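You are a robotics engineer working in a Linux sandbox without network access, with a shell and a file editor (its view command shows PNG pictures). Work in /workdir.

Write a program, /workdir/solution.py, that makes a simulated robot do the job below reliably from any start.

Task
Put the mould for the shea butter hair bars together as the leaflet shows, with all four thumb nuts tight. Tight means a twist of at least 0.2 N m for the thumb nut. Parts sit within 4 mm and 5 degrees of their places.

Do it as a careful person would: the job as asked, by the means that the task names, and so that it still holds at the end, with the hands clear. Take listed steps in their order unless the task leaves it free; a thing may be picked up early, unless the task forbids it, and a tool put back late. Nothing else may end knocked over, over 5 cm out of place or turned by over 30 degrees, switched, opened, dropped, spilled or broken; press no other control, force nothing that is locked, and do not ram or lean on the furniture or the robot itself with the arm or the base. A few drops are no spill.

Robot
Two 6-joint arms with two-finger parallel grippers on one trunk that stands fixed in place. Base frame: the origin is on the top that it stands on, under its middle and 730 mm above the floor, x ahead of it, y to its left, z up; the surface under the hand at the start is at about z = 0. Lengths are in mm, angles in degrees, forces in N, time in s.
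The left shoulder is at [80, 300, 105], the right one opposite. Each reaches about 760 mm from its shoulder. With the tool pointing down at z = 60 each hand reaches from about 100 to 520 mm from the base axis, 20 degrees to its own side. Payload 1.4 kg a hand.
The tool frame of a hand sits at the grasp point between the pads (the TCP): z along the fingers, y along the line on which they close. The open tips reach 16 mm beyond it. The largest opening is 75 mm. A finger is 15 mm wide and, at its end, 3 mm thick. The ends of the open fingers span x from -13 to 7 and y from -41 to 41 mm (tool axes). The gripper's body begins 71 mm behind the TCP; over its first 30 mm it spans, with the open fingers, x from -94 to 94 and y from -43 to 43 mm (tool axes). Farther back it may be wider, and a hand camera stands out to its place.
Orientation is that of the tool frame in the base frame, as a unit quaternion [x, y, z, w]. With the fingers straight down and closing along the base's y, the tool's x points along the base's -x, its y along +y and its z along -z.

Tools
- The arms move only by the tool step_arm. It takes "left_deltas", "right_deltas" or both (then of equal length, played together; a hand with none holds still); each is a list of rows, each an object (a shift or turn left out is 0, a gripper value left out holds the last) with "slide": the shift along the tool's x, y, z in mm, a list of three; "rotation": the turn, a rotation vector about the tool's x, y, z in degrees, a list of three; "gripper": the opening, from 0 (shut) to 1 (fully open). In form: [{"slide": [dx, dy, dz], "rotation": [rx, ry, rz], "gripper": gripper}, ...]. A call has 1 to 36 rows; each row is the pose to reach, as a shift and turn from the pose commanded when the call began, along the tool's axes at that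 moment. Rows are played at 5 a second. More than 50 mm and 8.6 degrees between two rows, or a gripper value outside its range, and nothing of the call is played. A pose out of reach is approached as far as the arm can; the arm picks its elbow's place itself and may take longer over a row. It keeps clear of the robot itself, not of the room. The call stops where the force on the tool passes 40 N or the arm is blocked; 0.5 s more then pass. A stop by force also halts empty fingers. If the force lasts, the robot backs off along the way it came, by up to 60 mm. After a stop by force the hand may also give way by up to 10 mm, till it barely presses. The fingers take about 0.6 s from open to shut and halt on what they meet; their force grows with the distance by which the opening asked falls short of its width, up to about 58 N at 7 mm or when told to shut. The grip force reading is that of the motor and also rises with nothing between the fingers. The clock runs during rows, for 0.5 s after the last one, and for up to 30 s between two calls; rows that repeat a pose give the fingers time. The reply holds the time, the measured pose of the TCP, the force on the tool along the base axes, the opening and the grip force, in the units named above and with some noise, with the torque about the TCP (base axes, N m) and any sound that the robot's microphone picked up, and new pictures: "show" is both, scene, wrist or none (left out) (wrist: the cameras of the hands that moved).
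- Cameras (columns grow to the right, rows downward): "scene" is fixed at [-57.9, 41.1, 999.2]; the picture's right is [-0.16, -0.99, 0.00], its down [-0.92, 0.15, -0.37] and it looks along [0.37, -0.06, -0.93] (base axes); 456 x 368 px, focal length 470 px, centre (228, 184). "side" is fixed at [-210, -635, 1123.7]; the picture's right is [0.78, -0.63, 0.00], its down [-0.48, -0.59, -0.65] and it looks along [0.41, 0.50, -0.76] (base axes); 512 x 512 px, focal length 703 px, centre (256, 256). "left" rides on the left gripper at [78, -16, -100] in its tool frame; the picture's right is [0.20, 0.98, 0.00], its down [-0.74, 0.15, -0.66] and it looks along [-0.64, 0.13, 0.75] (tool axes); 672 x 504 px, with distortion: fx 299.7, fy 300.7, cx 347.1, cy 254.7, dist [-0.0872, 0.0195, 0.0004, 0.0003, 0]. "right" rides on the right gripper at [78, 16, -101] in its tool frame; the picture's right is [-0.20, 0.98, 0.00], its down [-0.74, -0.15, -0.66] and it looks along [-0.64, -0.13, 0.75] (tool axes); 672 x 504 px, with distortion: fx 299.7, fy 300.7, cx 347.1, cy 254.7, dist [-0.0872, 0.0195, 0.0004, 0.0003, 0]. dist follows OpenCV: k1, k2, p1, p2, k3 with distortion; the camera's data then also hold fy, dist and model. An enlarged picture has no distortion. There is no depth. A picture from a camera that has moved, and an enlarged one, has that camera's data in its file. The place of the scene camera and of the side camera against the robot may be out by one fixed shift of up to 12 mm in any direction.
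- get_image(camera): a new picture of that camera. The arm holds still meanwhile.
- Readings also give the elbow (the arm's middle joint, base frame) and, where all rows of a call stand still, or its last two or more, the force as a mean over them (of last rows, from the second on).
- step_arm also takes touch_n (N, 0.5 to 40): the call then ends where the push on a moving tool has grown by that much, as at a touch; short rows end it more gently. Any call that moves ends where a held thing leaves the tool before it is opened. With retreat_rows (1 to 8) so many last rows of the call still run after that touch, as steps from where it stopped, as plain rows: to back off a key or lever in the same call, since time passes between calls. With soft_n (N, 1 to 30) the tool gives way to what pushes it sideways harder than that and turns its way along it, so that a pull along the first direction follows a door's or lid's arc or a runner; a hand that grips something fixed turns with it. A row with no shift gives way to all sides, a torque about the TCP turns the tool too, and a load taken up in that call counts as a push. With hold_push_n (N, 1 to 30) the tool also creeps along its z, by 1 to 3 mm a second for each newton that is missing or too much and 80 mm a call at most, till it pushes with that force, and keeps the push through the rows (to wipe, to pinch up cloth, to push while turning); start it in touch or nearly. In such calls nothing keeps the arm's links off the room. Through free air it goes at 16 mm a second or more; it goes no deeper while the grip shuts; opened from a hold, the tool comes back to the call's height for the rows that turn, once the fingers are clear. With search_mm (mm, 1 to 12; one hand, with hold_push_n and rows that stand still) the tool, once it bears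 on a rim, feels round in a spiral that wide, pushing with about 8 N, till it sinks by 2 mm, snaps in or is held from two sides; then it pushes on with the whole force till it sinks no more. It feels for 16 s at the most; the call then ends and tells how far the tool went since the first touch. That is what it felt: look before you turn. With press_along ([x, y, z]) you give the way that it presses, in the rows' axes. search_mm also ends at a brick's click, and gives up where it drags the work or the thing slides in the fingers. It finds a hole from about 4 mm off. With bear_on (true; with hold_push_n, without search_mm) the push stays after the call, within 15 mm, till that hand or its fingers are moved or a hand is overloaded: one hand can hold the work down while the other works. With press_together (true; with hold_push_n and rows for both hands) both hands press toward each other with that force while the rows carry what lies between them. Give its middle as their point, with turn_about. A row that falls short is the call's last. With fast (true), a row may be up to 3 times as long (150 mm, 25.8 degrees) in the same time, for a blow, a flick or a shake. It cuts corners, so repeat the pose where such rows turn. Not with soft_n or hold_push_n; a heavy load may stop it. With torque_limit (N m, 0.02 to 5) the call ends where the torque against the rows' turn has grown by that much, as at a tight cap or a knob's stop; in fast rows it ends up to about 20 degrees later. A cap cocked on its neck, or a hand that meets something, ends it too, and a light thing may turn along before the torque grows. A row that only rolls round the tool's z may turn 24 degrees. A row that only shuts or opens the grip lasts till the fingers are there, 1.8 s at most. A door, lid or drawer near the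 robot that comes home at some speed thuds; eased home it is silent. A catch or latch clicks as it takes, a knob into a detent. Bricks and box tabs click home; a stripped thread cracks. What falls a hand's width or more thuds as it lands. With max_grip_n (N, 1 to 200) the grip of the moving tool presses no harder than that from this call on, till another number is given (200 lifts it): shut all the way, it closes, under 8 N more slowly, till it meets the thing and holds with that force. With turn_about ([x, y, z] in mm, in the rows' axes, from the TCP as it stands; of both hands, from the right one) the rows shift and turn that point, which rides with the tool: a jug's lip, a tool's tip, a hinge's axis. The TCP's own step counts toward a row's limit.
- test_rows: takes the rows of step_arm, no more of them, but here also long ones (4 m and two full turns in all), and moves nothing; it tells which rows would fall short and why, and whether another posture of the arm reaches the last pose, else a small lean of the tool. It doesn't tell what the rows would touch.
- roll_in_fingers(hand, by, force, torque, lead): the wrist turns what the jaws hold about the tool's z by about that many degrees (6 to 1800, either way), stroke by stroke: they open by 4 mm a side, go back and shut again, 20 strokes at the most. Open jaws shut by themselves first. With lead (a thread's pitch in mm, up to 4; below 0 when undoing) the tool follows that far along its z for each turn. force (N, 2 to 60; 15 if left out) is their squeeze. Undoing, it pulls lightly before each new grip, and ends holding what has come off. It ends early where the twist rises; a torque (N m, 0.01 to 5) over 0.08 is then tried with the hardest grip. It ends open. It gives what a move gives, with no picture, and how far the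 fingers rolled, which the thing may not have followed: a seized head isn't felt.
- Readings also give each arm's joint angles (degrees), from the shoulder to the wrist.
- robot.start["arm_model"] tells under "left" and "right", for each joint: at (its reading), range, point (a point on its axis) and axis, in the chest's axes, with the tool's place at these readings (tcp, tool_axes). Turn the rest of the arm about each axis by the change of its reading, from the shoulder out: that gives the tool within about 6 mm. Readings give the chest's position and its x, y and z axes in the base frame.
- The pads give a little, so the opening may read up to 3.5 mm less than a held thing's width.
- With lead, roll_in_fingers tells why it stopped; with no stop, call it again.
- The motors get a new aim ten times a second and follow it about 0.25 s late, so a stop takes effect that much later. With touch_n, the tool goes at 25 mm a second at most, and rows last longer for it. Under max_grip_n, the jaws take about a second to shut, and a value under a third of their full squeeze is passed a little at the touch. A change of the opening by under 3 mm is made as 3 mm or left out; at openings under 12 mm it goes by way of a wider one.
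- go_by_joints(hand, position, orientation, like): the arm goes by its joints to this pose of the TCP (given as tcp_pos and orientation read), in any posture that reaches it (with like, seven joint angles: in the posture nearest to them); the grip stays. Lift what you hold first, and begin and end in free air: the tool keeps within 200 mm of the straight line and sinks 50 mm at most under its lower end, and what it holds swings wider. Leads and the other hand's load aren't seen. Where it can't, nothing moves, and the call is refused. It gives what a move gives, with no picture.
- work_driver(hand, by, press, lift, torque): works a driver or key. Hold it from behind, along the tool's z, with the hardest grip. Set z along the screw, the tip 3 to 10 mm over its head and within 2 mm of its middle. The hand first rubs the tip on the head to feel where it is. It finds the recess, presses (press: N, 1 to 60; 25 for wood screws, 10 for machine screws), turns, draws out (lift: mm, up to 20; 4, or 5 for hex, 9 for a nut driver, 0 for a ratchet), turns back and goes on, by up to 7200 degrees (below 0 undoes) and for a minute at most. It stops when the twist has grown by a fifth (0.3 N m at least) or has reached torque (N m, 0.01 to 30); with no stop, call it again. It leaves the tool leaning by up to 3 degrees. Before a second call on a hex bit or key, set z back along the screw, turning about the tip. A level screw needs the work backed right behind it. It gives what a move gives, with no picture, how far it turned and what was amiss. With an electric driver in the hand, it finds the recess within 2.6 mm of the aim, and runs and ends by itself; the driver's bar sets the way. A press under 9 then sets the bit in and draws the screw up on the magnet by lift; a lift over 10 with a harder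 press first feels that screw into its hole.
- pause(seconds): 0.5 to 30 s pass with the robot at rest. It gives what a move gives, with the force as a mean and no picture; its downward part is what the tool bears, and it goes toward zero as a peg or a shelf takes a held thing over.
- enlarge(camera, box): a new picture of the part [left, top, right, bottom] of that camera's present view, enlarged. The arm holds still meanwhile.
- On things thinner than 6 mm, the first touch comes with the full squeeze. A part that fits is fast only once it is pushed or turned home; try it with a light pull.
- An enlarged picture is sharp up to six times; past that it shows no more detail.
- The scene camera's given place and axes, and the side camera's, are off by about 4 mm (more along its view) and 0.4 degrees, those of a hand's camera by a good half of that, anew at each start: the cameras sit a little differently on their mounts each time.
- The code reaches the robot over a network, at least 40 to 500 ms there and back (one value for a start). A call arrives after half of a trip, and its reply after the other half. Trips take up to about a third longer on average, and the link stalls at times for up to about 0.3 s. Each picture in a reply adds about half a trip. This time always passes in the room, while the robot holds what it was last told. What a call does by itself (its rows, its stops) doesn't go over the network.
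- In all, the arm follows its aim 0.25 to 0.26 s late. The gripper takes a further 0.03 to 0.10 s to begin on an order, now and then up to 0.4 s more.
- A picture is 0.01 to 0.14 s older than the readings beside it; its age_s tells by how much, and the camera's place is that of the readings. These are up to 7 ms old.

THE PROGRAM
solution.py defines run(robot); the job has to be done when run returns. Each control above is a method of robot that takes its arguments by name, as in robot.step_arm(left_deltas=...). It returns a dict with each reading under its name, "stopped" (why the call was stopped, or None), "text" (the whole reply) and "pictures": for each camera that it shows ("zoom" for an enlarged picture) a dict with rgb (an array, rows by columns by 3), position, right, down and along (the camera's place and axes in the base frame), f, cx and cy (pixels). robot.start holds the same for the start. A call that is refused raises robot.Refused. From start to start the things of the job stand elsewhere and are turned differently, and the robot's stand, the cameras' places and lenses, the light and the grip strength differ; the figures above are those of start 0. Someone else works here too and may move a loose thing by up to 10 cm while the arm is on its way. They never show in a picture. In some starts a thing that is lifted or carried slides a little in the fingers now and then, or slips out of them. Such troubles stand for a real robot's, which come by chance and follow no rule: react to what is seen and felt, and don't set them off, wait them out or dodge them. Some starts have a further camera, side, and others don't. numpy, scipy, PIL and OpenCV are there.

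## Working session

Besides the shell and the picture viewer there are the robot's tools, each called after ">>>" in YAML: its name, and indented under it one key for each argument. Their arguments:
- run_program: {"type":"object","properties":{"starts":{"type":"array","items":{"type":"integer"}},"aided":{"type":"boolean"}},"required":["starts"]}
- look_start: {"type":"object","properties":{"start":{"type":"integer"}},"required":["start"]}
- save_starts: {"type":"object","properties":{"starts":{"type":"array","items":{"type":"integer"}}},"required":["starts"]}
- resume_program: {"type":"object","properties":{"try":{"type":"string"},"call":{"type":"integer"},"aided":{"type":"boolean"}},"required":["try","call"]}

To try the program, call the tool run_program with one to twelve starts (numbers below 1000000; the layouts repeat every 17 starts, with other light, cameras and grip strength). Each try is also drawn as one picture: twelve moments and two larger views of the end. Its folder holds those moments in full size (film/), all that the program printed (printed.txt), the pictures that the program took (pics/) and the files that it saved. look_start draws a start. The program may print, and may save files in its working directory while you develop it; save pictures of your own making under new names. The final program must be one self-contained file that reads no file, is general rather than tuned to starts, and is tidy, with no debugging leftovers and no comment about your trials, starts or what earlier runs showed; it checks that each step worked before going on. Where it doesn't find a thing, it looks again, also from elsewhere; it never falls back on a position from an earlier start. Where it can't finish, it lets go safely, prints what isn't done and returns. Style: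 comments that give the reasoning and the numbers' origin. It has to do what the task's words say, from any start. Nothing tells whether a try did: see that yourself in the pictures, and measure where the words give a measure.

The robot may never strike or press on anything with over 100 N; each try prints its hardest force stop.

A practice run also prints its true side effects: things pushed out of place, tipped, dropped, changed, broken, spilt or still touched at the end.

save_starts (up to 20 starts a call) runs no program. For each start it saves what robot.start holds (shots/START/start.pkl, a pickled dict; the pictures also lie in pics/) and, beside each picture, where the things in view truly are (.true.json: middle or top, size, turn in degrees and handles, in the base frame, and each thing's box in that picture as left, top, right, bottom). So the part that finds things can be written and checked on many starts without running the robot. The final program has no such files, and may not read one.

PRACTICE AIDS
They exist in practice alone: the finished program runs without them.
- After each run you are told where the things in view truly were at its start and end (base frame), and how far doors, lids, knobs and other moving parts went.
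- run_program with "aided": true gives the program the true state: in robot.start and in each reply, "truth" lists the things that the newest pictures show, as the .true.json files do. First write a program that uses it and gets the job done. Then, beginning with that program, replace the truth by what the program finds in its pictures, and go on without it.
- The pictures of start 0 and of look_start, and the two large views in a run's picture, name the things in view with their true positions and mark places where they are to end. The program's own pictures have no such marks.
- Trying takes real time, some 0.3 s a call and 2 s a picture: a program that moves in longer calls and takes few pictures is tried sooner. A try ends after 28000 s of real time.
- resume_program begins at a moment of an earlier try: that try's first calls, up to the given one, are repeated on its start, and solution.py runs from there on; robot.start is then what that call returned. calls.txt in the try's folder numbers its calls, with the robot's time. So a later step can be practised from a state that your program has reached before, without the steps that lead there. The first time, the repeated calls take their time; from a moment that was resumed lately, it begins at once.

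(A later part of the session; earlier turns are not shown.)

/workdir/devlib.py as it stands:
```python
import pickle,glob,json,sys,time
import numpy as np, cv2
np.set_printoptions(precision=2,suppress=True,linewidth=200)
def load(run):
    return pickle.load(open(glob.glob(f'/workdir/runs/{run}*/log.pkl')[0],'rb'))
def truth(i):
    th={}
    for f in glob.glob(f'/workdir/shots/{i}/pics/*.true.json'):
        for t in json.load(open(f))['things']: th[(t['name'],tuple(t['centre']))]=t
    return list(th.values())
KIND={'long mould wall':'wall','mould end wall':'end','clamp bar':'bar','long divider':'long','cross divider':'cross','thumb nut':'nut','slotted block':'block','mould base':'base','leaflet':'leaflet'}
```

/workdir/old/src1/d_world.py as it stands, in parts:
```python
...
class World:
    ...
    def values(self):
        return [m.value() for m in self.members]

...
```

```bash
cd /workdir; cat src/i_job.py
```

```text
# ----------------------------------------------------------------------------------------------
# The job.
# ----------------------------------------------------------------------------------------------
# The height at which a part meets what guides it, and the turns that leave it the same.
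ENTRY = {"wall": STUD_TOP, "end": RIM, "long": RIM, "cross": RIM, "bar": STUD_TOP, "nut": STUD_TOP}
GUIDES = {"end": "wall", "long": "end", "cross": "wall"}
TURNS = {"wall": [0], "end": [0], "long": [0, 180], "cross": [0, 180], "bar": [0, 180], "nut": range(0, 360, 20)}
NUT_OPENING = NUT[0] + 18
NUT_GRASP = GRASPS["nut"].poses[GRASPS["nut"].final][0]
HOVER = 7.0                # a move ends up to 3 mm low
# The cost of putting a part down and taking it again; the thinner it is, the less surely it stands by itself.
SECOND_GRASP = {"wall": 6, "end": 14, "long": 40, "cross": 40, "bar": 6, "nut": 6}
# The studs and grooves take a part that is up to 1.4 mm off. Where it does not go in, these aims are tried in turn.
AIMS = [(0, 0), (0, 0), (0, 1.2), (0, -1.2), (1.4, 0), (-1.4, 0)]


def turned(kind, place):
    """All poses of a part that fill this place."""
    return np.array([place @ flat_pose(0, 0, 0, yaw) for yaw in TURNS[kind]])


class Job(Bench):
    def __init__(self, robot):
        super().__init__(robot)
        self.errand = None     # the place that the part in hand is to go to
        self.on_stud = None    # the place of a held nut that has been turned on its stud, until a pull has tested it
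        self.turning = None    # the arm and the nut, while that is on its thread but not yet tight
        self.put_down = []     # the parts that have been put on the table, each time anew
        self.shunned = {}      # extra costs of the grasps, by part and arm

    def seat(self, kind, place):
        """Where a part ends. One that goes into grooves is lined up with them, as their walls have play."""
        guides = [part for part in self.riders(self.base) if part.kind == GUIDES.get(kind)]
        if guides:
            notches = np.vstack([apply(inverse(place) @ guide.local, guide.shape.notches) for guide in guides])
            first, last = sorted(notches[np.abs(notches[:, 1]) < 10], key=lambda notch: notch[0])
            middle, way = (first + last) / 2, last - first
            place = place @ flat_pose(middle[0], middle[1], 0, math.degrees(math.atan2(way[1], way[0])))
        return self.base.pose() @ place

    def put_costs(self, arm, kind, place):
        """For each grasp, the cost of putting a part in this place with it."""
        grasps, loose = GRASPS[kind], [part for part in self.parts if part.kind == kind and part.parent is None]
        tools, costs = (self.base.pose() @ turned(kind, place))[:, None] @ grasps.poses[grasps.final], np.full(len(grasps.poses), np.inf)
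        costs[grasps.final] = Room(arm, loose, False, True).costs(grasps.width, tools, ENTRY[kind] + HOVER - place[2, 3]).min(0)
        if kind == "nut":    # the wrist rolls by 240 degrees at most; shorter strokes make slow work
            stroke = 2 * len(self.strokes(Room(arm, loose + self.base.family(), False, True), place, NUT_GRASP)[0])
            costs += ((240 - stroke) / 50) ** 2 if stroke >= 50 else np.inf
        return costs

    def take_costs(self, arm, part):
        grasps = grasps_for(part)
        costs = Room(arm, [part], planning=True).costs(grasps.width, part.pose() @ grasps.poses, grasps.rises)
        return costs + grasps.costs + self.shunned.get((part, arm, grasps), 0)

    def plan(self, parts):
        """Which of these like parts to take next, the arm and grasp for it, and its place; or else a spot on the table
        from where it can be taken better. All are weighed together, so that the last one fits too."""
        kind = parts[0].kind
        places, grasps = self.free_places(kind), GRASPS[kind]
        # Costs by part or place, by arm and by grasp.
        take = np.array([[self.take_costs(arm, part) for arm in self.arms] for part in parts])
        put = np.array([[self.put_costs(arm, kind, place) for arm in self.arms] for place in places])
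        direct = take[:, None] + put
        again = SECOND_GRASP[kind] * 4.0 ** np.array([self.put_down.count(part) for part in parts])
        twice = (take + again[:, None, None])[:, None] + (put + grasps.costs).min((1, 2))[:, None, None]
        least = np.minimum(direct, twice).min((2, 3)).clip(0, 999)
        order = min(itertools.permutations(range(len(places)), len(parts)), key=lambda o: least[range(len(o)), o].sum())
        i, j = min(enumerate(order), key=lambda pair: least[pair])
        part, costs, spots = parts[i], np.array([direct[i, j], twice[i, j]]), None
        for margin in (6, 0):
            for way, a, g in cheapest(costs, 60):
                arm, spot = self.arms[a], None
                if not self.within_reach(arm, part, g, margin):
                    continue
                if way:
                    spots, onward = self.spots(part, put[j]) if spots is None else (spots, onward)
                    there = onward + Room(arm, [part], planning=True).costs(grasps.width, spots @ grasps.poses[g], 20)
                    if not np.isfinite(there).any():
                        continue
                    spot = spots[np.argmin(there)]
                TRACE("say", f"plan {kind} {arm.name} cost {costs[way, a, g]:.1f} spot {way} margin {margin} grasp {grasps.poses[g][:3, 3]} {grasps.poses[g][:3, 2]}")  # DBG
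                return part, arm, g, places[j], spot
        raise Hemmed(part)

    def within_reach(self, arm, part, g, margin):
        """Near the arm's own foot, asks the robot whether it would go to this grasp and margin mm further in."""
        grasps, room = grasps_for(part), Room(arm, [part], planning=True)
        T = part.pose() @ grasps.poses[g]
        inward = (*arm.kinematics.base, T[2, 3]) - T[:3, 3]
        if np.linalg.norm(inward) > 220:
            return True
        self.withdraw(self.other(arm), self.other(arm).post)
        opening, near = room.opening_for(grasps.width, T), shifted(T, grasps.rises[g] * UP)
        low = arm.posture(np.array([near, T, shifted(T, margin * unit(inward)), shifted(near, margin * unit(inward))]))
        return arm.allowed([*room.column(near, opening)[::-1], *low], opening)

    def spots(self, part, put):
        """Poses for a part on the table, 30 mm from all known things and where the first picture shows it bare,
        and the cost of going on from each, given that of placing it with each arm and grasp."""
        grid = itertools.product(range(130, 460, 30), self.base.middle()[1] + np.arange(-420, 421, 30), range(0, 360, 20))
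        poses = np.array([flat_pose(x, y, 0, yaw) for x, y, yaw in grid])
        poses = poses[self.world.random.permutation(len(poses))[:2000]]
        footprints = apply(poses, np.unique(hull_points(part.shape) * (1, 1, 0), axis=0))
        seen = apply(inverse(self.overview.camera.pose()), footprints)
        edges, shrink = self.overview.maps([], 8)
        busy = look_up((edges.max(0)[None], shrink), 0, self.overview.project(seen)).max(1)
        bare = self.overview.shows(seen, 10).all(1) & (busy < 0.15)
        poses = poses[bare & (Room(self.arms[0], [part], planning=True).distances(footprints).min(1) > 30)][:300]
        grasps, onward = GRASPS[part.kind], np.full(len(poses), np.inf)
        for arm, costs in zip(self.arms, put + grasps.costs):
            for g in np.argsort(costs)[:10]:
                take = Room(arm, [part], loaded=False, planning=True).costs(grasps.width, poses @ grasps.poses[g], grasps.rises[g])
                onward = np.minimum(onward, take + costs[g])
        return poses, onward

    def steer(self, arm, point, shift, yaw):
        """Shifts a point that rides with the hand a little, level, and turns it. The wrist's joints do it finest."""
        J = jacobian(arm.links, point)[[0, 1, 5], 3:] * np.c_[[1, 1, 2]]
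        arm.nudge(np.r_[0, 0, 0, np.linalg.solve(J.T @ J + 0.02 * np.eye(3), J.T @ (*shift[:2], 2 * yaw))])

    def descend(self, arm, T, opening):
        """From the height for carrying straight down to a tool pose."""
        above = [q for q in Room(arm).column(T, opening) if arm.tool_at(q)[2, 3] < arm.tool.pose()[2, 3] - 10]
        goal = arm.posture(T)
        if arm.leeway(goal) < 0.5:
            raise Trouble(f"out of the {arm.name} arm's reach")
        arm.go([*above[::-1], goal], 20)

    def pick(self, arm, part, g):
        grasps, name = grasps_for(part), NAMES[part.kind]
        grasp = grasps.poses[g]
        near = shifted(grasp, grasps.rises[g] * grasps.up)
        opening = Room(arm, [part]).opening_for(grasps.width, part.pose() @ (near if grasps.flat else grasp))
        slack = (opening - grasps.width) / 2
        self.travel(arm, Room(arm).column(part.pose() @ near, opening)[-1], opening)
        self.sight(arm, part, surely_in_view=False)
        for _ in range(4):
            self.descend(arm, part.pose() @ near, opening)
            self.sight(arm, part)
            miss = inverse(part.pose() @ near) @ arm.tool.pose()
            TRACE("say", f"near {miss[:3, 3]} {turn_of(miss)}")  # DBG
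            if abs(miss[1, 3]) < max(slack - 1.5, 2) and np.linalg.norm(miss[:3, 3]) < 6:
                break
        arm.straight(part.pose() @ grasp, 8, free=not grasps.flat)
        for _ in range(3):
            self.sight(arm, part)
            goal, tool = part.pose() @ grasp, arm.tool.pose()
            miss, turn = goal[:3, 3] - tool[:3, 3], turn_of(goal @ inverse(tool))
            TRACE("say", f"at grasp {miss} {turn}")  # DBG
            if miss[2] < -5:
                raise Trouble(f"the fingers did not get down beside the {name}")
            if abs(miss @ tool[:3, 1]) < 1.3 and np.linalg.norm(miss[:2]) < 2.5 and abs(turn[2]) < 1.5:
                break
            self.steer(arm, tool[:3, 3], miss, turn[2])
        if grasps.flat:    # 3 mm past the touch, so that the soft wrist sets both fingertips down
            arm.straight(shifted(part.pose() @ grasp, -4.5 * UP), 3, free=False)
        self.seize(arm, part, grasps, g)
        self.draw_out(arm, 16)

    def seize(self, arm, part, grasps, g):
        """Shuts the fingers on a part; on the edges of a flat one with 20 N, which will not buckle it."""
        local, opening, grasp = inverse(arm.tool.pose()) @ part.pose(), arm.opening, grasps.poses[g]
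        arm.grip(0, 20 if grasps.flat else 200)
        arm.least = max(0.8, grasps.width - 4)    # the pads give by up to 3.5
        if not arm.least < arm.opening < grasps.width + 2:
            width = arm.opening
            arm.grip(opening)
            raise Trouble(f"the fingers shut to {width:.1f} mm on the {NAMES[part.kind]}")
        if part.parent is self.block:
            self.block.shove(1, 0.5)
        # The jaws have squared the part and brought it to their middle.
        across, middle = local[:3, :3] @ grasp[:3, 1], apply(local, grasp[:3, 3])
        part.put(arm.tool, pose(middle * (1, 0, 1), np.degrees(np.cross(across, (0, 1, 0)))) @ shifted(local, -middle))
        part.loosen([0.7, 0.25, 0.7, 0.25, 0.7, 0.25], parents_axes=True)
        arm.held = part

    def draw_out(self, arm, least):
        """Lifts a held part straight up by at least so much, and out of the mould's studs and grooves if it is in them."""
        part = arm.held
        inside = (np.abs(apply(inverse(self.base.pose()), part.middle())[:2]) < np.array(PLATE[:2]) / 2).all()
        rise = max(least, inside * (ENTRY[part.kind] + HOVER - self.height_of(part)))
        if rise > 3:
            arm.straight(shifted(arm.tool.pose(), rise * UP), 6, free=False)

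    def bring(self, arm, poses, rise):
        """Carries the held part to above the best of these poses, and returns that one's number."""
        self.rise(arm)
        tools = np.array(poses) @ inverse(arm.held.local)
        costs = Room(arm, loaded=False).costs(arm.held.shape.size[1], tools, rise).clip(0, 99) - arm.leeway(arm.posture(tools)) / 100
        best = int(np.argmin(costs))
        entry = shifted(poses[best], (rise - HOVER) * UP) @ inverse(arm.held.local)
        self.travel(arm, Room(arm).column(entry, arm.opening)[-1])
        return best

    def let_go(self, arm):
        """Opens the fingers and lifts them clear of the part."""
        part, arm.held = arm.held, None
        arm.grip(Room(arm, [part]).opening_for(part.shape.size[1], arm.tool.pose()))
        arm.go(Room(arm).column(arm.tool.pose(), arm.opening)[:2], 10, free=False)

    def set_down(self, arm, spot):
        part = arm.held
        self.bring(arm, [spot], 20)
        self.look(arm)
        self.descend(arm, shifted(spot, 12 * UP) @ inverse(part.local), arm.opening)
        self.look(arm)
        arm.straight(shifted(spot, -1.5 * UP) @ inverse(part.local), 5, free=False)
        part.lie(flat_pose(*part.pose()[:2, 3], 0, yaw_of(part.pose())), 2, 2)
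        self.put_down.append(part)
        self.let_go(arm)
        self.sight(arm, part)

    def check_held(self, arm):
        if not self.check(arm, arm.held):
            raise Trouble(f"the {arm.held.kind} does not show over the mould")

    def shoulder(self, arm, q, T):
        """The turn of the joints by which the shoulder alone lifts a part by 1 mm. With the other joints stuck in
        their friction, that is the straightest short move the arm can make."""
        return np.eye(6)[1] / jacobian(arm.chain(q), T[:3, 3])[2, 1]

    def line_up(self, arm, place, aim):
        """Brings the held part to where the shoulder alone will lower it into its guides."""
        part, half = arm.held, arm.held.shape.size[0] / 2
        for _ in range(7):
            goal = shifted(self.seat(part.kind, place), (ENTRY[part.kind] - place[2, 3]) * UP) @ pose((*aim, 0))
            T, q = part.pose(), arm.posture(goal @ inverse(part.local))
            height = T[2, 3] - goal[2, 3]
            lift = self.shoulder(arm, arm.q, T)
            landing = arm.tool_at(arm.q - height * lift) @ part.local
            miss, turn = goal[:3, 3] - landing[:3, 3], turn_of(goal @ inverse(landing))
            yaw = 0 if part.kind == "nut" else turn[2]
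            worst = np.linalg.norm(miss[:2]) + half * abs(math.radians(yaw))
            TRACE("say", f"line up {miss} {turn} height {height:.1f} worst {worst:.2f} leeway {arm.leeway(q):.1f}")  # DBG
            if worst > 5 or not 2.5 < height < 12 or np.linalg.norm(turn[:2]) > 2:
                if arm.leeway(q) < -1:
                    raise Trouble(f"the {part.kind} cannot be held straight over its place")
                arm.go([q + HOVER * self.shoulder(arm, q, goal)], 12)
            elif worst > 0.9:
                self.steer(arm, T[:3, 3], miss, yaw)
            else:
                return
            self.check_held(arm)

    def height_of(self, part):
        """Of the highest point of a part's underside over the base."""
        T = inverse(self.base.pose()) @ part.pose()
        return T[2, 3] + abs(T[2, 0]) * part.shape.size[0] / 2
< truncated lines 252-448 >
...rm.name} cost {costs[a, g]:.1f} grasp {grasps.poses[g][:3, 3]} {grasps.poses[g][:3, 2]}")  # DBG
                return self.fetch(arm, part, g)
        raise Hemmed(part)

    def make_room(self, part):
        """Picks up the nearest loose part within the fingers' room of this one, to be laid aside."""
        def apart(other):
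            return cdist(*[apply(each.pose(), hull_points(each.shape)) for each in (part, other)]).min()

        loose = [other for other in self.parts if other is not part and other.parent is not self.base]
        for other in sorted([other for other in loose if apart(other) < 40 and grasps_for(other).upright], key=apart):
            for a, g in cheapest(np.array([self.take_costs(arm, other) for arm in self.arms]), 10):
                if self.within_reach(self.arms[a], other, g, 4):
                    TRACE("say", f"make room: {other.kind} {apart(other):.0f} mm from the {part.kind}")  # DBG
                    return self.fetch(self.arms[a], other, g)
        raise Trouble(f"no hand can take the {NAMES[part.kind]} to its place")

    def fetch(self, arm, part, g):
        """Picks up a part that is not to go straight to its place."""
        self.errand = None
        self.withdraw(self.other(arm), self.other(arm).post)
        with self.shunning(part, arm, grasps_for(part), g):
            self.pick(arm, part, g)

    def meeting(self, giver, taker, costs):
        """A pose in the air for the giver's part, and the taker's grasp there, given the costs of its grasps."""
        part, random = giver.held, self.world.random
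        grasps, back = GRASPS[part.kind].poses, pose((0, 0, -STAND_OFF))
        rooms = Room(giver, [taker]), Room(taker, [giver, part])

        def weigh(poses, g):
            tools = poses @ inverse(part.local), poses @ grasps[g]
            q = [arm.posture(np.array([T, T @ back])) for arm, T in zip((giver, taker), tools)]
            # The farther a wrist is swung aside, the more its joints have to turn for a small correction of the tool.
            leeway = np.array([giver.leeway(q[0]), taker.leeway(q[1])])
            lack = np.maximum(8 - np.fmin(leeway, leeway * np.sin(np.radians(q)[..., 4])).min((0, 1)), 0)
            fit = cheapest(np.where(lack < 60, lack, np.inf), 400)[:, 0]
            sums, balls = costs[g[fit]] + 3 * lack[fit], []
            for room, postures in zip(rooms, q):
                postures = postures[:, fit]
                things, own, height = np.min(room.clearance(postures, 60), 1)
                sums = (sums + 20 * (ramp(things, 50, 10) + ramp(own, 30, 0) + ramp(height, CARRY_HEIGHT + 10, 60))
                        + (((postures[0] - room.arm.aside(-40)) / (60, 60, 60, 90, 50, 120)) ** 2).sum(1))
                balls.append(room.arm.balls(postures[0], 60))
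            for (some, radii), (others, _) in (balls, balls[::-1]):    # each arm against the other's links
                apart = np.linalg.norm(some[:, :, None] - others[:, None, -LINK_BALLS:], axis=-1).min(2) - radii - 48
                sums = sums + 20 * ramp(apart.min(1), 50, 0)
            order = np.argsort(sums)[:20]
            return poses[fit[order]], g[fit[order]], sums[order]

        poses = giver.tool_at(giver.within_range(random.normal(giver.aside(-40), (20, 20, 20, 50, 40, 80), (20000, 6)))) @ part.local
        poses[:, :3, 3] = random.normal((320, 0, 240), (60, 80, 50), (len(poses), 3))
        poses, g, sums = weigh(poses, random.choice(cheapest(costs, 60)[:, 0], len(poses)))
        TRACE("say", f"meeting first {sums}")  # DBG
        for spread in (20, 20, 20, 12, 12, 6) * (len(poses) > 0):
            shakes = [pose(*random.normal(0, (1.5 * spread, spread / 1.5), (3, 2)).T) for _ in range(20 * len(poses))]
            poses, g, sums = weigh(np.vstack([poses, np.repeat(poses, 20, 0) @ shakes]), np.r_[g, np.repeat(g, 20)])
        if not len(poses) or sums[0] - costs[g[0]] > 20:
            raise Trouble("the hands have no room to meet")
        TRACE("say", f"meeting cost {sums[0]:.1f} of which grasp {costs[g[0]]:.1f} at {poses[0][:3, 3]} up {poses[0][:3, 2].round(2).tolist()} grasp {grasps[g[0]][:3, 3]} {grasps[g[0]][:3, 2]}")  # DBG
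        return poses[0], g[0]

    def back_off(self, arm, opening):
        arm.regain()
        arm.grip(opening)
        arm.straight(arm.tool.pose() @ pose((0, 0, -STAND_OFF)), free=False)

    def hand_over(self, giver):
        """Turns a part the right way up by passing it to the other hand, which takes it by its top."""
        part, taker = giver.held, self.other(giver)
        grasps, places = GRASPS[part.kind], self.free_places(part.kind)
        self.withdraw(taker, taker.post)
        self.rise(giver)
        self.look(giver)
        put, gaps = np.array([self.put_costs(taker, part.kind, P) for P in places]), room_for_two(part.local, giver.opening, grasps)
        costs = put.min(0).clip(0, 12) + grasps.costs + self.shunned.get((part, taker, grasps), 0) + 8 * ramp(gaps, 20, 0) ** 2
        if gaps.max() < HAND_GAP / 3:
            raise Trouble(f"the other hand has no room on the {NAMES[part.kind]}")
        T, g = self.meeting(giver, taker, np.where(gaps > min(2 * HAND_GAP, gaps.max() - 1.5), costs, np.inf))
        self.travel(giver, giver.posture(T @ inverse(part.local)))
        self.look(giver)
        opening = grasps.width + SPARE
        self.travel(taker, taker.posture(part.pose() @ grasps.poses[g] @ pose((0, 0, -STAND_OFF))), opening)
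        giver.tool.loosen([4, 4, 4, 1, 1, 1])    # no picture has yet shown the arms' errors in postures like these
        with self.shunning(part, taker, grasps, g):
            try:
                self.reach_across(taker, part, grasps.poses[g])
                self.seize(taker, part, grasps, g)
            except Trouble:
                self.back_off(taker, opening)
                raise
        giver.held = None
        self.errand = places[np.argmin(put[:, g])] if np.isfinite(put[:, g]).any() else None
        self.back_off(giver, giver.opening + SPARE)

    def reach_across(self, arm, part, grasp):
        """Brings the fingers along their length to a part in the other hand, looking again at each stage."""
        for back in (STAND_OFF, 65, 35, 0):
            for _ in range(4):
                part.loosen([0.5] * 6)
                view = arm.view()
                measure(self.world, view, [part])
                TRACE("view", self, view, "own")  # DBG
                if not part.agrees() and (part.in_view() or back < STAND_OFF):
                    raise Trouble(f"the {NAMES[part.kind]} does not show in the other hand")
                goal = part.pose() @ grasp @ pose((0, 0, -back))
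                distance, angle = gap(goal, arm.tool.pose())
                TRACE("say", f"reach across {back} off {(inverse(goal) @ arm.tool.pose())[:3, 3]} {angle:.1f} match {part.match:.2f}")  # DBG
                if distance < 2 + back / 15 and angle < 3 or arm.leeway(arm.posture(goal)) < 0:
                    break
                arm.straight(goal, 8)
            if back < 50 and gap(goal, arm.tool.pose())[0] > 6:
                raise Trouble(f"the {arm.name} hand does not get to the {NAMES[part.kind]} in the other hand")

    def recover(self):
        """After a trouble: sees what the hands still hold, and lifts them clear."""
        for arm in self.arms:
            arm.regain()
            if arm.held and self.on_stud is not None and arm.opening > arm.least:
                self.stays(arm)
            part = arm.held
            if self.turning and self.turning[0] is arm:
                arm.grip(NUT_OPENING, relax=True)
            elif part:
                self.on_stud = None
                self.look(arm)
                if arm.opening < arm.least or not (part.agrees() or self.slid_far(arm)):
                    print(f"the {NAMES[part.kind]} has left the {arm.name} hand")
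                    TRACE("say", f"DROPPED {part.kind} at {part.middle()}")  # DBG
                    arm.held = None
                    self.lose(part)
                    arm.grip(min(FULLY_OPEN, arm.opening + SPARE))
                else:
                    self.draw_out(arm, 0)
            self.rise(arm)

    def slid_far(self, arm):
        """Looks for a part that is still between the fingers, but has turned in them or slid along them."""
        part, view = arm.held, arm.view()
        saved, best, best_state, start = self.world.save(), 0, None, part.local
        for turn, slide in itertools.product(range(-60, 61, 15), (0, 8)):
            part.put(arm.tool, pose((0, 0, 8 + slide), (0, turn, 0)) @ shifted(start, -8 * UP))
            part.loosen([6, 0.3, 6, 0.3, 6, 0.3], parents_axes=True)
            measure(self.world, view, [part])
            if part.agrees() and part.evidence > best:
                best, best_state = part.evidence, self.world.save()
            self.world.restore(saved)
        self.world.restore(best_state or saved)
        return best_state is not None

    @contextlib.contextmanager
    def shunning(self, part, arm, grasps, g):
        """If what is done with a grasp fails, makes that grasp and those much like it dearer."""
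        try:
            yield
        except Trouble:
            alike = np.linalg.norm(turn_of(inverse(grasps.poses[g]) @ grasps.poses), axis=1) < 15
            self.shunned[part, arm, grasps] = self.shunned.get((part, arm, grasps), 0) + 3 * alike + 3 * (np.arange(len(alike)) == g)
            raise

    def lay_aside(self, arm):
        """Stands what a hand holds on a bare spot of the table."""
        part = arm.held
        put = np.min([[self.put_costs(each, part.kind, P) for each in self.arms] for P in self.free_places(part.kind)], 0)
        spots, onward = self.spots(part, put)
        if part.kind == "nut":
            # If the hand cannot lean far enough, the nut is let go askew. It rights itself from up to 38 degrees,
            # the angle at which its centre of mass (9.2 high) comes over the edge of its hub.
            lean = math.degrees(math.atan2(part.local[0, 2], -part.local[2, 2]))
            askew = np.clip(lean, *LOW_LEANS) - lean
            spots = shifted(spots @ pose(turn=askew * part.local[1, :3]), HUB_RADIUS * abs(math.sin(math.radians(askew))) * UP)
        costs = onward.clip(0, 99) + Room(arm, loaded=False).costs(arm.opening, spots @ inverse(part.local), 20)
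        if not np.isfinite(costs).any():
            raise Trouble(f"there is no room for the {NAMES[part.kind]} on the table")
        self.set_down(arm, spots[np.argmin(costs)])

    def take_stock(self, part):
        """Counts a part that has been found again as in its place if it is there, or as on its stud."""
        local, kind = inverse(self.base.pose()) @ part.pose(), part.kind
        for place in self.free_places(kind):
            off = local[:3, 3] - place[:3, 3]
            if kind == "nut" and np.linalg.norm(off[:2]) < 3 and off[2] > -3 and local[2, 2] > 0.98:
                self.turning = min(self.arms, key=lambda arm: self.put_costs(arm, kind, place).min()), part
                return part.put(self.base, shifted(place, off[2] * UP), [0.2, 0.2, 2, 0.3, 0.3, 0])
            for P in turned(kind, place):
                if np.all(np.less(gap(P, local), (3.5, 4))):
                    return part.put(self.base, P, [0.7, 0.6, 0.1, 0.3, 0.05, 0.4])

    def step(self, kind):
        """Moves one part on: to its place, to the other hand, or to a spot from where it can be taken better."""
        if self.turning:
            return self.go_on_screwing(*self.turning)
        for arm in self.arms:
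            if arm.held and not from_top(inverse(arm.held.local)):
                return self.hand_over(arm)
            if arm.held:    # after a trouble or a hand-over: once as it is, then with a fresh grasp
                place, self.errand = self.errand, None
                self.withdraw(self.other(arm), self.other(arm).post)
                return self.lay_aside(arm) if place is None else self.insert(arm, place)
        for part in list(self.lost):
            self.hunt(part)
            del self.lost[part], self.empty[:]
            return self.take_stock(part)
        if self.missing():
            self.survey()
        self.choose_posts()
        parts = [part for part in self.parts if part.kind == kind and part.parent is not self.base]
        upright = [part for part in parts if grasps_for(part).upright]
        try:
            if not upright:    # one that has fallen over comes last, when its fellows are out of the fingers' way
                return self.fetch_overturned(parts[0])
            part, arm, grasp, place, spot = self.plan(upright)
        except Hemmed as hemmed:
            return self.make_room(*hemmed.args)
        self.errand, watcher = place if spot is None else None, self.other(arm)
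        self.withdraw(watcher, watcher.post)
        self.sight(watcher, self.base)
        with self.shunning(part, arm, GRASPS[kind], grasp):
            self.pick(arm, part, grasp)
            return self.insert(arm, place) if spot is None else self.set_down(arm, spot)

    def undone(self, kind):
        return len(self.free_places(kind)) + (kind == "nut" and self.turning is not None)

    def assemble(self):
        for kind, places in STEPS.items():
            steps, troubled = 2 * len(places) + 14, False    # two grasps for each part, and some more for troubles
            while self.undone(kind):
                TRACE("checkpoint", self, kind)  # DBG
                if not steps:
                    raise Hopeless(f"too many troubles with the {NAMES[kind]}")
                steps -= 1
                try:
                    if troubled:
                        self.recover()
                    troubled = False
                    self.step(kind)
                except (Trouble, ValueError) as trouble:    # a posture out of reach is NaN, which may end in the latter
                    print(f"{trouble}; trying again")
                    TRACE("say", f"TROUBLE {trouble}", "" if isinstance(trouble, Trouble) else traceback.format_exc())  # DBG
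                    troubled = True

    def finish(self):
        """Puts down what a hand still holds, takes both hands away from the work, and tells how the job stands."""
        for arm in self.arms:
            try:
                self.recover()
                if arm.held:
                    self.lay_aside(arm)
                self.withdraw(arm, arm.post)
            except (Trouble, ValueError) as trouble:
                print(trouble)
                if arm.held:
                    with contextlib.suppress(Trouble):
                        arm.grip(FULLY_OPEN / 2)
                    arm.held = None
        left = [f"{self.undone(kind)} x {NAMES[kind]}" for kind in STEPS if self.undone(kind)]
        print("not done: " + ", ".join(left) if left else "the mould is together and its four nuts are tight")
```

```bash
cd /workdir; python3 - <<'E'
import json,glob
for s in range(17):
    T={}
    for f in glob.glob(f'shots/{s}/pics/*.true.json'):
        for t in json.load(open(f))['things']:
            T[(t['name'],tuple(t['centre']))]=t
    ours=[t for t in T.values() if any(k in t['name'] for k in ('wall','clamp','divider','thumb','mould base','block','base'))and 'roller' not in t['name']]
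    ys=[t['centre'][1] for t in ours]; xs=[t['centre'][0] for t in ours]
    print(s,'ours y',min(ys),max(ys),'x',min(xs),max(xs),[(t['name'],t['centre'],t['size'],t['yaw']) for t in T.values() if 'leaflet' in t['name']])
    print('     others',sorted({(t['name'],int(t['foot_top_z'][1])) for t in T.values() if t not in ours and 'leaflet' not in t['name']}))
E
python3 - <<'E'
import pickle,numpy as np
L=pickle.load(open('/workdir/layouts.pkl','rb'))
for i,l in L.items(): print(i,[x[:3,3].round().tolist() for x in l['leaflets']])
E
grep -n "leaflet\|LEAFLET" src/*.py | cut -c1-200
```

```text
0 ours y -329.0 357.0 x 92.0 450.0 []
     others [('small hair roller', 62)]
1 ours y -109.0 618.0 x 132.0 503.0 []
     others [('large hair roller', 62), ('small hair roller', 62)]
2 ours y 97.0 812.0 x 16.0 446.0 []
     others [('medium hair roller', 62), ('small hair roller', 62)]
3 ours y -368.0 183.0 x 121.0 469.0 [('leaflet', [584.0, -223.0, 133.0], [420.0, 193.0, 265.0], -86.0)]
     others []
4 ours y -156.0 564.0 x 26.0 539.0 []
     others [('large hair roller', 62), ('small hair roller', 62)]
5 ours y -324.0 445.0 x 123.0 529.0 []
     others [('small hair roller', 62)]
6 ours y -329.0 394.0 x 108.0 418.0 []
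     others [('small hair roller', 62)]
7 ours y -322.0 277.0 x 78.0 502.0 [('leaflet', [581.0, -137.0, 133.0], [420.0, 193.0, 265.0], -87.0)]
     others []
8 ours y -442.0 291.0 x 134.0 519.0 []
     others [('medium hair roller', 62)]
9 ours y -3.0 760.0 x 80.0 459.0 []
     others [('large hair roller', 62), ('small hair roller', 62)]
10 ours y -269.0 392.0 x 159.0 486.0 [('leaflet', [553.0, -93.0, 133.0], [420.0, 193.0, 265.0], -88.0)]
     others []
11 ours y -290.0 432.0 x 103.0 472.0 []
     others [('small hair roller', 62)]
12 ours y -126.0 516.0 x 90.0 561.0 []
     others [('large hair roller', 62), ('small hair roller', 62)]
13 ours y 22.0 711.0 x 113.0 405.0 []
     others [('large hair roller', 62), ('small hair roller', 62)]
14 ours y -261.0 517.0 x -18.0 455.0 []
     others [('small hair roller', 62)]
15 ours y -251.0 356.0 x 107.0 519.0 []
     others [('small hair roller', 62)]
16 ours y -52.0 684.0 x 36.0 450.0 []
     others [('large hair roller', 62), ('small hair roller', 62)]
0 [[579.0, 12.0, 131.0]]
1 [[575.0, 180.0, 131.0]]
2 [[545.0, 336.0, 131.0], [496.0, -306.0, 131.0]]
3 [[566.0, -217.0, 131.0]]
4 [[575.0, 175.0, 131.0]]
5 [[566.0, -14.0, 131.0]]
6 [[584.0, 14.0, 131.0]]
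7 [[565.0, -146.0, 131.0]]
8 [[552.0, -128.0, 131.0]]
9 [[582.0, 289.0, 131.0]]
10 [[536.0, -93.0, 131.0]]
11 [[542.0, -81.0, 131.0]]
12 [[523.0, 147.0, 131.0]]
13 [[552.0, 397.0, 131.0]]
14 [[571.0, 72.0, 131.0]]
15 [[558.0, -23.0, 131.0]]
16 [[587.0, 302.0, 131.0], [8.0, 87.0, 131.0]]
src/b_shapes.py:15:LEAFLET, LEAFLET_SLOPE = (420.0, 297.0, 3.0), 62.0    # an A3 board on an easel
src/b_shapes.py:20:# The leaflet's steps with the places on the base. The walls' grooves (at their -y) face inward.
src/b_shapes.py:215:    "leaflet": slab("bright", LEAFLET),
src/h_survey.py:22:        self.leaflets = [Thing(self.world, "leaflet") for _ in range(2)]    # another job's leaflet stands beside ours
src/h_survey.py:122:                    for leaflet in self.leaflets:
src/h_survey.py:123:                        find(self.world, view, leaflet, [], *BACK, LEAFLET_SLOPE)
src/h_survey.py:124:                        leaflet.known &= leaflet.pose()[0, 2] < -0.7    # a leaflet faces the robot
src/h_survey.py:158:        measure(self.world, view, [t for t in self.world.present() if t.kind != "leaflet"])
```

```bash
cd /workdir; sed -n 250,452p src/i_job.py; cat t17.py
```

```text
        T = inverse(self.base.pose()) @ part.pose()
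        return T[2, 3] + abs(T[2, 0]) * part.shape.size[0] / 2

    def insert(self, arm, place):
        part, kind = arm.held, arm.held.kind
        options = turned(kind, place)
        if kind == "nut":
            options = self.arc(arm, part, shifted(place, (STUD_TOP - place[2, 3]) * UP), inverse(part.local))[0][4:5]
            options[:, 2, 3] = place[2, 3]
        place = options[self.bring(arm, self.base.pose() @ options, ENTRY[kind] - place[2, 3] + HOVER)]
        self.check_held(arm)
        for aim in AIMS:
            self.line_up(arm, place, aim)
            lift = self.shoulder(arm, arm.q, part.pose())
            arm.go([arm.q - (self.height_of(part) - ENTRY[kind] + 8) * lift], 4, free=False)
            self.base.shove(0.3, 0.15)
            self.check_held(arm)
            TRACE("say", f"dipped {self.height_of(part) - ENTRY[kind]:.1f} {(inverse(self.seat(kind, place)) @ part.pose())[:3, 3]}")  # DBG
            if kind == "nut":
                if self.catch_thread(arm, place):
                    return self.screw(arm, part, firm=False)
            elif self.height_of(part) < ENTRY[kind] - 2.8:    # three times what a picture may be off by
                return self.lower(arm, place)
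            else:
                arm.go([arm.q + HOVER * lift], 5, free=False)
            self.check_held(arm)
        raise Trouble(f"the {kind} does not go in")

    def lower(self, arm, place):
        """Lowers a part that is in its guides to its seat, lets go of it and checks that it sits there."""
        part, kind = arm.held, arm.held.kind
        for press in (1, 3, 6):
            arm.straight(shifted(self.seat(kind, place), -press * UP) @ inverse(part.local), 7, free=False)
            self.base.shove(1, 0.5)
            self.check_held(arm)
            TRACE("say", f"lowered {(inverse(self.seat(kind, place)) @ part.pose())[:3, 3]} {self.height_of(part) - place[2, 3]:.1f}")  # DBG
            if self.height_of(part) < place[2, 3] + 2.5:
                break
        held_at = inverse(self.base.pose()) @ part.pose()
        seated = inverse(self.base.pose()) @ self.seat(kind, place)
        part.put(self.base, seated, [0.7, 0.6, 2, 0.7, 1, 0.4])
        self.let_go(arm)
        self.base.shove(1, 0.5)
        for local, spread in ((seated, [0.7, 0.6, 2, 0.7, 1, 0.4]), (held_at, [3, 3, 5, 3, 4, 2]), (held_at, [10] * 6)):
            part.put(self.base, local, spread)
            part.known = self.check(arm, part)
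            if part.known:
                break
        miss = inverse(place) @ part.local
        TRACE("say", f"placed {miss[:3, 3]} {turn_of(miss)} match {part.match:.2f}")  # DBG
        distance, angle = gap(seated, part.local)
        if not part.known or distance > 3 or angle > 4:
            self.lose(part)
            raise Trouble(f"the {kind} does not sit in its place")
        part.put(self.base, place @ flat_pose(*miss[:2, 3], 0, yaw_of(miss)), [0.4, 0.3, 0.1, 0.3, 0.05, 0.2])

    def strokes(self, room, at, grasp):
        """The longest clockwise turn that a hand with this grasp can give a nut at this pose on the base: the
        nut's poses, 2 degrees apart, and the arm's postures."""
        poses = np.array([at @ flat_pose(0, 0, 0, -yaw) for yaw in range(0, 720, 2)])
        q = room.arm.posture(self.base.pose() @ poses @ grasp)
        fit = room.arm.leeway(q) > 4
        fit[fit] = room.strain(q[fit], NUT_OPENING) < 12
        run = max(np.split(np.arange(len(fit)), np.flatnonzero(~fit)), key=len)[1:]
        return poses[run], q[run]

    def arc(self, arm, nut, at, grasp):
        """That turn as things stand, and the number of the posture in it that the arm is nearest to."""
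        poses, q = self.strokes(Room(arm, [nut, *self.base.family()]), at, grasp)
        if len(q) < 20:
            raise Trouble(f"the {arm.name} hand has no room to turn the nut")
        return poses, q, int(np.argmin(np.abs(q[:, 5] - arm.q[5])))

    def catch_thread(self, arm, place):
        """Turns the held nut while pressing it on the stud, then pulls at it lightly. Returns whether it stays."""
        nut = arm.held
        _, q, here = self.arc(arm, nut, shifted(place, (STUD_TOP - 7 - place[2, 3]) * UP), inverse(nut.local))
        self.on_stud = place
        arm.follow([*q[here + 1::3], q[-1]], free=False)
        self.base.shove(1, 0.5)
        self.check(arm, nut)
        TRACE("say", f"turned {(inverse(self.base.pose() @ place) @ nut.pose())[:3, 3]} lag {q[-1] - arm.q}")  # DBG
        if self.stays(arm):
            return True
        arm.follow(q[::-4] + (7 + HOVER) * self.shoulder(arm, arm.q, nut.pose()))
        return False

    def stays(self, arm):
        """Pulls lightly at a held nut that may be on its thread, and returns whether it is."""
        nut = arm.held
        arm.go([arm.q + HOVER * self.shoulder(arm, arm.q, nut.pose())], 5, free=False)
        self.check(arm, nut)
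        height = self.height_of(nut)
        TRACE("say", f"pulled {(inverse(self.base.pose() @ self.on_stud) @ nut.pose())[:3, 3]}")  # DBG
        if height < STUD_TOP + 0.5:
            arm.held, self.turning = None, (arm, nut)
            nut.put(self.base, shifted(self.on_stud, (height - self.on_stud[2, 3]) * UP), [0.2, 0.2, 1, 0.3, 0.3, 0])
        self.on_stud = None
        return arm.held is None

    def wind_back(self, arm, nut):
        """Opens the fingers and takes them back round a nut, 3 mm higher so that the tips clear the clamp bar.
        Returns how many degrees the next stroke has."""
        arm.grip(NUT_OPENING, relax=True)
        arm.regain()
        _, q, here = self.arc(arm, nut, nut.local, NUT_GRASP)
        back = q[here::-1] + 3 * self.shoulder(arm, arm.q, nut.pose())
        arm.follow([back[0], *back[3:-5:8], *back[-5::2], q[0], q[0]], fast=True)
        self.base.shove(1, 0.5)
        nut.loosen([0, 0, 0.5, 0, 0, 0])
        if not self.check(arm, nut):
            raise Trouble("the nut does not show on its stud")
        TRACE("say", f"wound back arc {2 * len(q)} nut {nut.local[2, 3] - RIM - BAR[2]:.1f} hand {(inverse(arm.tool.pose()) @ nut.pose())[:3, 3]} base {self.base.middle()} {yaw_of(self.base.pose()):.1f}")  # DBG
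        return 2 * len(q)

    def spin(self, arm, nut):
        """One quick stroke. The call ends at 0.22 N m, though up to 20 degrees late; a grip of 40 N slips at
        about 0.55 N m and so spares the thread. Returns whether the nut resisted."""
        arm.grip(0, 40)
        _, q, here = self.arc(arm, nut, shifted(nut.local, -0.5 * UP), NUT_GRASP)
        path = np.array([*q[here + 1:here + 4:2], *q[here + 7:-5:6], *q[-5::2]])
        aims = arm.aims_for(path, np.sign(np.diff(path, axis=0, prepend=q[here:here + 1])))
        try:
            for half in np.array_split(aims, 2):    # a row's turn has to be under half a turn to tell its sense
                arm.play(half, fast=True, torque_limit=0.22)
                TRACE("say", f"spin lag {arm.aim - arm.reading} M {arm.reply[arm.name + '_moment']} width {arm.opening}")  # DBG
                if arm.reply[arm.name + "_moment"][2] > 0.25:    # well over the wrist's own friction, 0.1 N m
                    return True
        except Stopped:
            if arm.opening < NUT[0] - 6:
                raise
            return True
        return False

    def tighten(self, arm, nut):
        """Twists with the hardest grip, 2 degrees at a time, and returns whether the nut has taken its torque."""
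        arm.grip(0)
        _, q, here = self.arc(arm, nut, nut.local, NUT_GRASP)
        path, twists = q[here:here + 21] - q[here] + arm.q, []
        for before, goal in zip(path, path[1:]):
            senses = np.sign(goal - before) * (np.abs(goal - before) > 0.1)
            arm.play([arm.aims_for(goal, senses)] * 3)
            twists.append(arm.reply[arm.name + "_moment"][2])
            TRACE("say", f"twist {twists[-1]} lag {arm.aim - arm.reading} F {arm.reply[arm.name + '_contact_force']} M {arm.reply[arm.name + '_moment']} width {arm.opening} {arm.reply[arm.name + '_finger_force']}")  # DBG
            # The task's 0.2 N m, 0.1 for the wrist's friction and 0.08 to spare, read five times; or once far more.
            if twists[-1] > 0.55 or np.sum(np.array(twists) > 0.38) >= 5:
                return True
        return False

    def screw(self, arm, nut, firm):
        """Runs a nut that the fingers are at down its stud, stroke by stroke, and tightens it."""
        turn = 0
        while turn < 4300:    # twice the six turns that take a nut from the stud's tip to its seat
            turn += self.wind_back(arm, nut)
            if not firm:
                firm = self.spin(arm, nut)
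            elif self.tighten(arm, nut):
                break
            else:
                firm = False
        else:
            raise Trouble("the nut does not get tight")
        arm.grip(NUT_OPENING, relax=True)
        arm.go(Room(arm).column(arm.tool.pose(), arm.opening)[:2], 10, free=False)
        self.base.shove(1, 0.5)
        nut.loosen([0, 0, 0.5, 0, 0, 0])
        seen = self.check(arm, nut)
        TRACE("say", f"nut done {nut.local[2, 3] - RIM - BAR[2]:.1f}")  # DBG
        if not seen or nut.local[2, 3] > RIM + BAR[2] + 2:
            raise Trouble("the nut is stiff, but not down on the clamp bar")
        self.turning = None

    def go_on_screwing(self, arm, nut):
        """Comes back from above to a nut that is on its thread."""
        def above():
            return shifted(self.base.pose() @ self.arc(arm, nut, nut.local, NUT_GRASP)[0][0] @ NUT_GRASP, 20 * UP)

        self.withdraw(self.other(arm), self.other(arm).post)
        self.travel(arm, Room(arm).column(above(), NUT_OPENING)[-1], NUT_OPENING)
        self.base.shove(3, 2)
        nut.loosen([0, 0, 2, 0, 0, 0])
        seen = self.check(arm, nut)
        self.descend(arm, above(), NUT_OPENING)
        if not (self.check(arm, nut) or seen):
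            self.turning = None
            self.lose(nut)
            raise Trouble("the nut is not on its stud")
        self.screw(arm, nut, firm=True)

    def fetch_overturned(self, part):
        """Picks up a part that is not upright, if possible with the hand that need not put it in its place."""
        grasps, places = grasps_for(part), self.free_places(part.kind)
        onward = [min(self.put_costs(arm, part.kind, place).min() for place in places) for arm in self.arms]
        costs = np.array([self.take_costs(arm, part) + min(cost, 15) for arm, cost in zip(self.arms, onward[::-1])])
        for a, g in cheapest(costs, 40):
            arm, grasp = self.arms[a], grasps.poses[g]
            useful = from_top(grasp) or room_for_two(inverse(grasp), grasps.width, GRASPS[part.kind]).max() > HAND_GAP
            if useful and self.within_reach(arm, part, g, 4):
                TRACE("say", f"fetch {part.kind} {arm.name} cost {costs[a, g]:.1f} grasp {grasps.poses[g][:3, 3]} {grasps.poses[g][:3, 2]}")  # DBG
                return self.fetch(arm, part, g)
        raise Hemmed(part)

    def make_room(self, part):
# offline planning check: moves are teleports. usage: t17.py seed layouts...
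from devlib import *
import resource
exec(open('solution.py').read())
L=pickle.load(open('layouts.pkl','rb'))
class Fake:
    class Refused(Exception): pass
    def __init__(s,i): s.start=pickle.load(open(f'shots/{i}/start.pkl','rb'))
def tele(arm,q): arm.q=np.array(q); arm.links=arm.chain(arm.q)
def go(self,postures,step=0,opening=None,free=True):
    for q in postures: assert self.leeway(q)>-15,('leeway',self.leeway(q))
    tele(self,postures[-1]); self.opening=self.opening if opening is None else opening
Arm.go=go; Arm.allowed=lambda *a:True; Arm.regain=lambda s:None
seed=int(sys.argv[1]); rng=np.random.default_rng(seed)
def build(i):
    j=Job(Fake(i)); lay=L[i]
    for a in j.arms: tele(a,a.aside(140,400)); a.opening=14
    for l,T in zip(j.leaflets,[T for T in lay['leaflets'] if T[0,3]>300]): l.lie(T,1,1)
    j.base.lie(lay['base'],1,1); j.block.lie(lay['block'],1,1)
    for p in j.riders(j.block): p.known=True
    for k,T in lay['parts']: [p for p in j.parts if p.kind==k and not p.known][0].lie(T,1,1)
    if seed:
        for t in [j.block]+[p for p in j.parts if p.parent is None]:
            old=t.local
            for _ in range(30):
                t.local=shifted(old,np.r_[rng.uniform(-70,70,2),0])@flat_pose(0,0,0,rng.normal()*20)
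                m=t.middle()[:2]; r=min(np.linalg.norm(m-a.kinematics.base) for a in j.arms)
                if (t is j.block or 100<r<560) and Room(j.arms[0],t.family()).distances(apply(t.local,hull_points(t.shape))).min()>20: break
            else: t.local=old
    st=j.robot.start; v=View(st['pictures']['scene'],j.cameras['scene']); v.rgb[:]=100; v.smooth[:]=100; j.overview=v
    return j
for i in map(int,sys.argv[2:]):
    j=build(i); t0=time.time(); out=[]; j.choose_posts()
    for kind in STEPS:
        n=0
        while j.free_places(kind) and n<12:
            n+=1; LOG.clear()
            try:
                part,arm,g,place,spot=j.plan([p for p in j.parts if p.kind==kind and p.parent is not j.base]); G=GRASPS[kind].poses[g]; cost=[x for x in LOG if x[0]=='say'][-1][1].split()[4]
                j.withdraw(j.other(arm),j.other(arm).post); T=part.pose()@G; op=Room(arm,[part]).opening_for(part.shape.size[1],T)
                j.travel(arm,Room(arm).column(shifted(T,GRASPS[kind].rises[g]*UP),op)[-1],op); tele(arm,arm.posture(shifted(T,16*UP))); arm.opening=part.shape.size[1]
                part.put(arm.tool,inverse(G),np.ones(6)); arm.held=part
                lean=-round(math.degrees(math.asin(G[2,0]))); arc=''
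                if spot is None:
                    opts=turned(kind,place)
                    if kind=='nut':
                        opts=j.arc(arm,part,shifted(place,(STUD_TOP-place[2,3])*UP),inverse(part.local))[0][:1]; opts[:,2,3]=place[2,3]
                    P=opts[j.bring(arm,j.base.pose()@opts,ENTRY[kind]-place[2,3]+HOVER)]
                    part.put(j.base,P,np.ones(6)); arm.held=None
                    if kind=='nut': arc='(%d)'%(2*len(j.arc(arm,part,part.local,NUT_GRASP)[0]))
                    tele(arm,arm.posture(part.pose()@G)); arm.opening=Room(arm,[part]).opening_for(part.shape.size[1],arm.tool.pose())
                else: j.bring(arm,[spot],20); part.lie(spot,1,1)
                arm.held=None
                out.append('%s%s%s:%s%s%s'%(kind[0],arm.name[0].upper(),'>' if spot is not None else '',cost,'/%d'%lean if lean else '',arc))
            except Trouble as e:
                out.append('!!!%s: %s'%(kind,e)); 
                for a in j.arms: a.held=None
                for p,P in zip([p for p in j.parts if p.kind==kind and p.parent is not j.base],j.free_places(kind)): p.put(j.base,P,np.ones(6))
    print(i,'%.0fs %dMB'%(time.time()-t0,resource.getrusage(0).ru_maxrss/1024),' '.join(out),flush=True)
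```

```bash
cd /workdir; grep -n "fell short\|TROUBLE" runs/023_start13/log.txt | head -8 | cut -c1-250; grep -n "fell short\|TROUBLE" runs/023_start9/log.txt | head -8 | cut -c1-250; cat t34.py
```

```text
18:  28   90.0 TROUBLE injected
32:  39  135.8 TROUBLE no hand can take the thumb nut to its place
34:  39  135.8 TROUBLE no hand can take the thumb nut to its place
36:  39  135.8 TROUBLE no hand can take the thumb nut to its place
38:  39  135.8 TROUBLE no hand can take the thumb nut to its place
40:  39  135.8 TROUBLE no hand can take the thumb nut to its place
55:  58  191.4 TROUBLE injected
77:  83  264.6 TROUBLE injected
17:  27   73.0 TROUBLE injected
88: 107  231.6 TROUBLE injected
122: 141  284.1 TROUBLE no hand can take the thumb nut to its place
144: 161  284.1 TROUBLE no hand can take the thumb nut to its place
166: 181  284.1 TROUBLE no hand can take the thumb nut to its place
188: 201  284.1 TROUBLE no hand can take the thumb nut to its place
210: 221  284.1 TROUBLE no hand can take the thumb nut to its place
222: 235  339.5 TROUBLE injected
import pickle,sys,numpy as np
np.set_printoptions(precision=1,suppress=True,linewidth=200)
from devlib import *
exec(open('solution.py').read())
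_,R,_=pickle.load(open(sys.argv[1]+'/log.pkl','rb'))
for i in range(int(sys.argv[2])-1,min(len(R),int(sys.argv[3]))):
    n,k,r=R[i]
    if n in('get_image','enlarge'): continue
    h='left' if 'left_deltas' in k or k.get('hand')=='left' else 'right'
    print(i+1,n,h,len(k.get(h+'_deltas',[])),r.get(h+'_tcp_pos'),r.get(h+'_joint angles'),'F',r.get(h+'_contact_force'),'w',r.get(h+'_width'),' | '.join(l for l in r['text'].split('\n') if not l.startswith(('left_','right_','chest','time_s')))[:330])
print('left',R[i][2].get('left_tcp_pos'),R[i][2].get('left_joint angles'))
```

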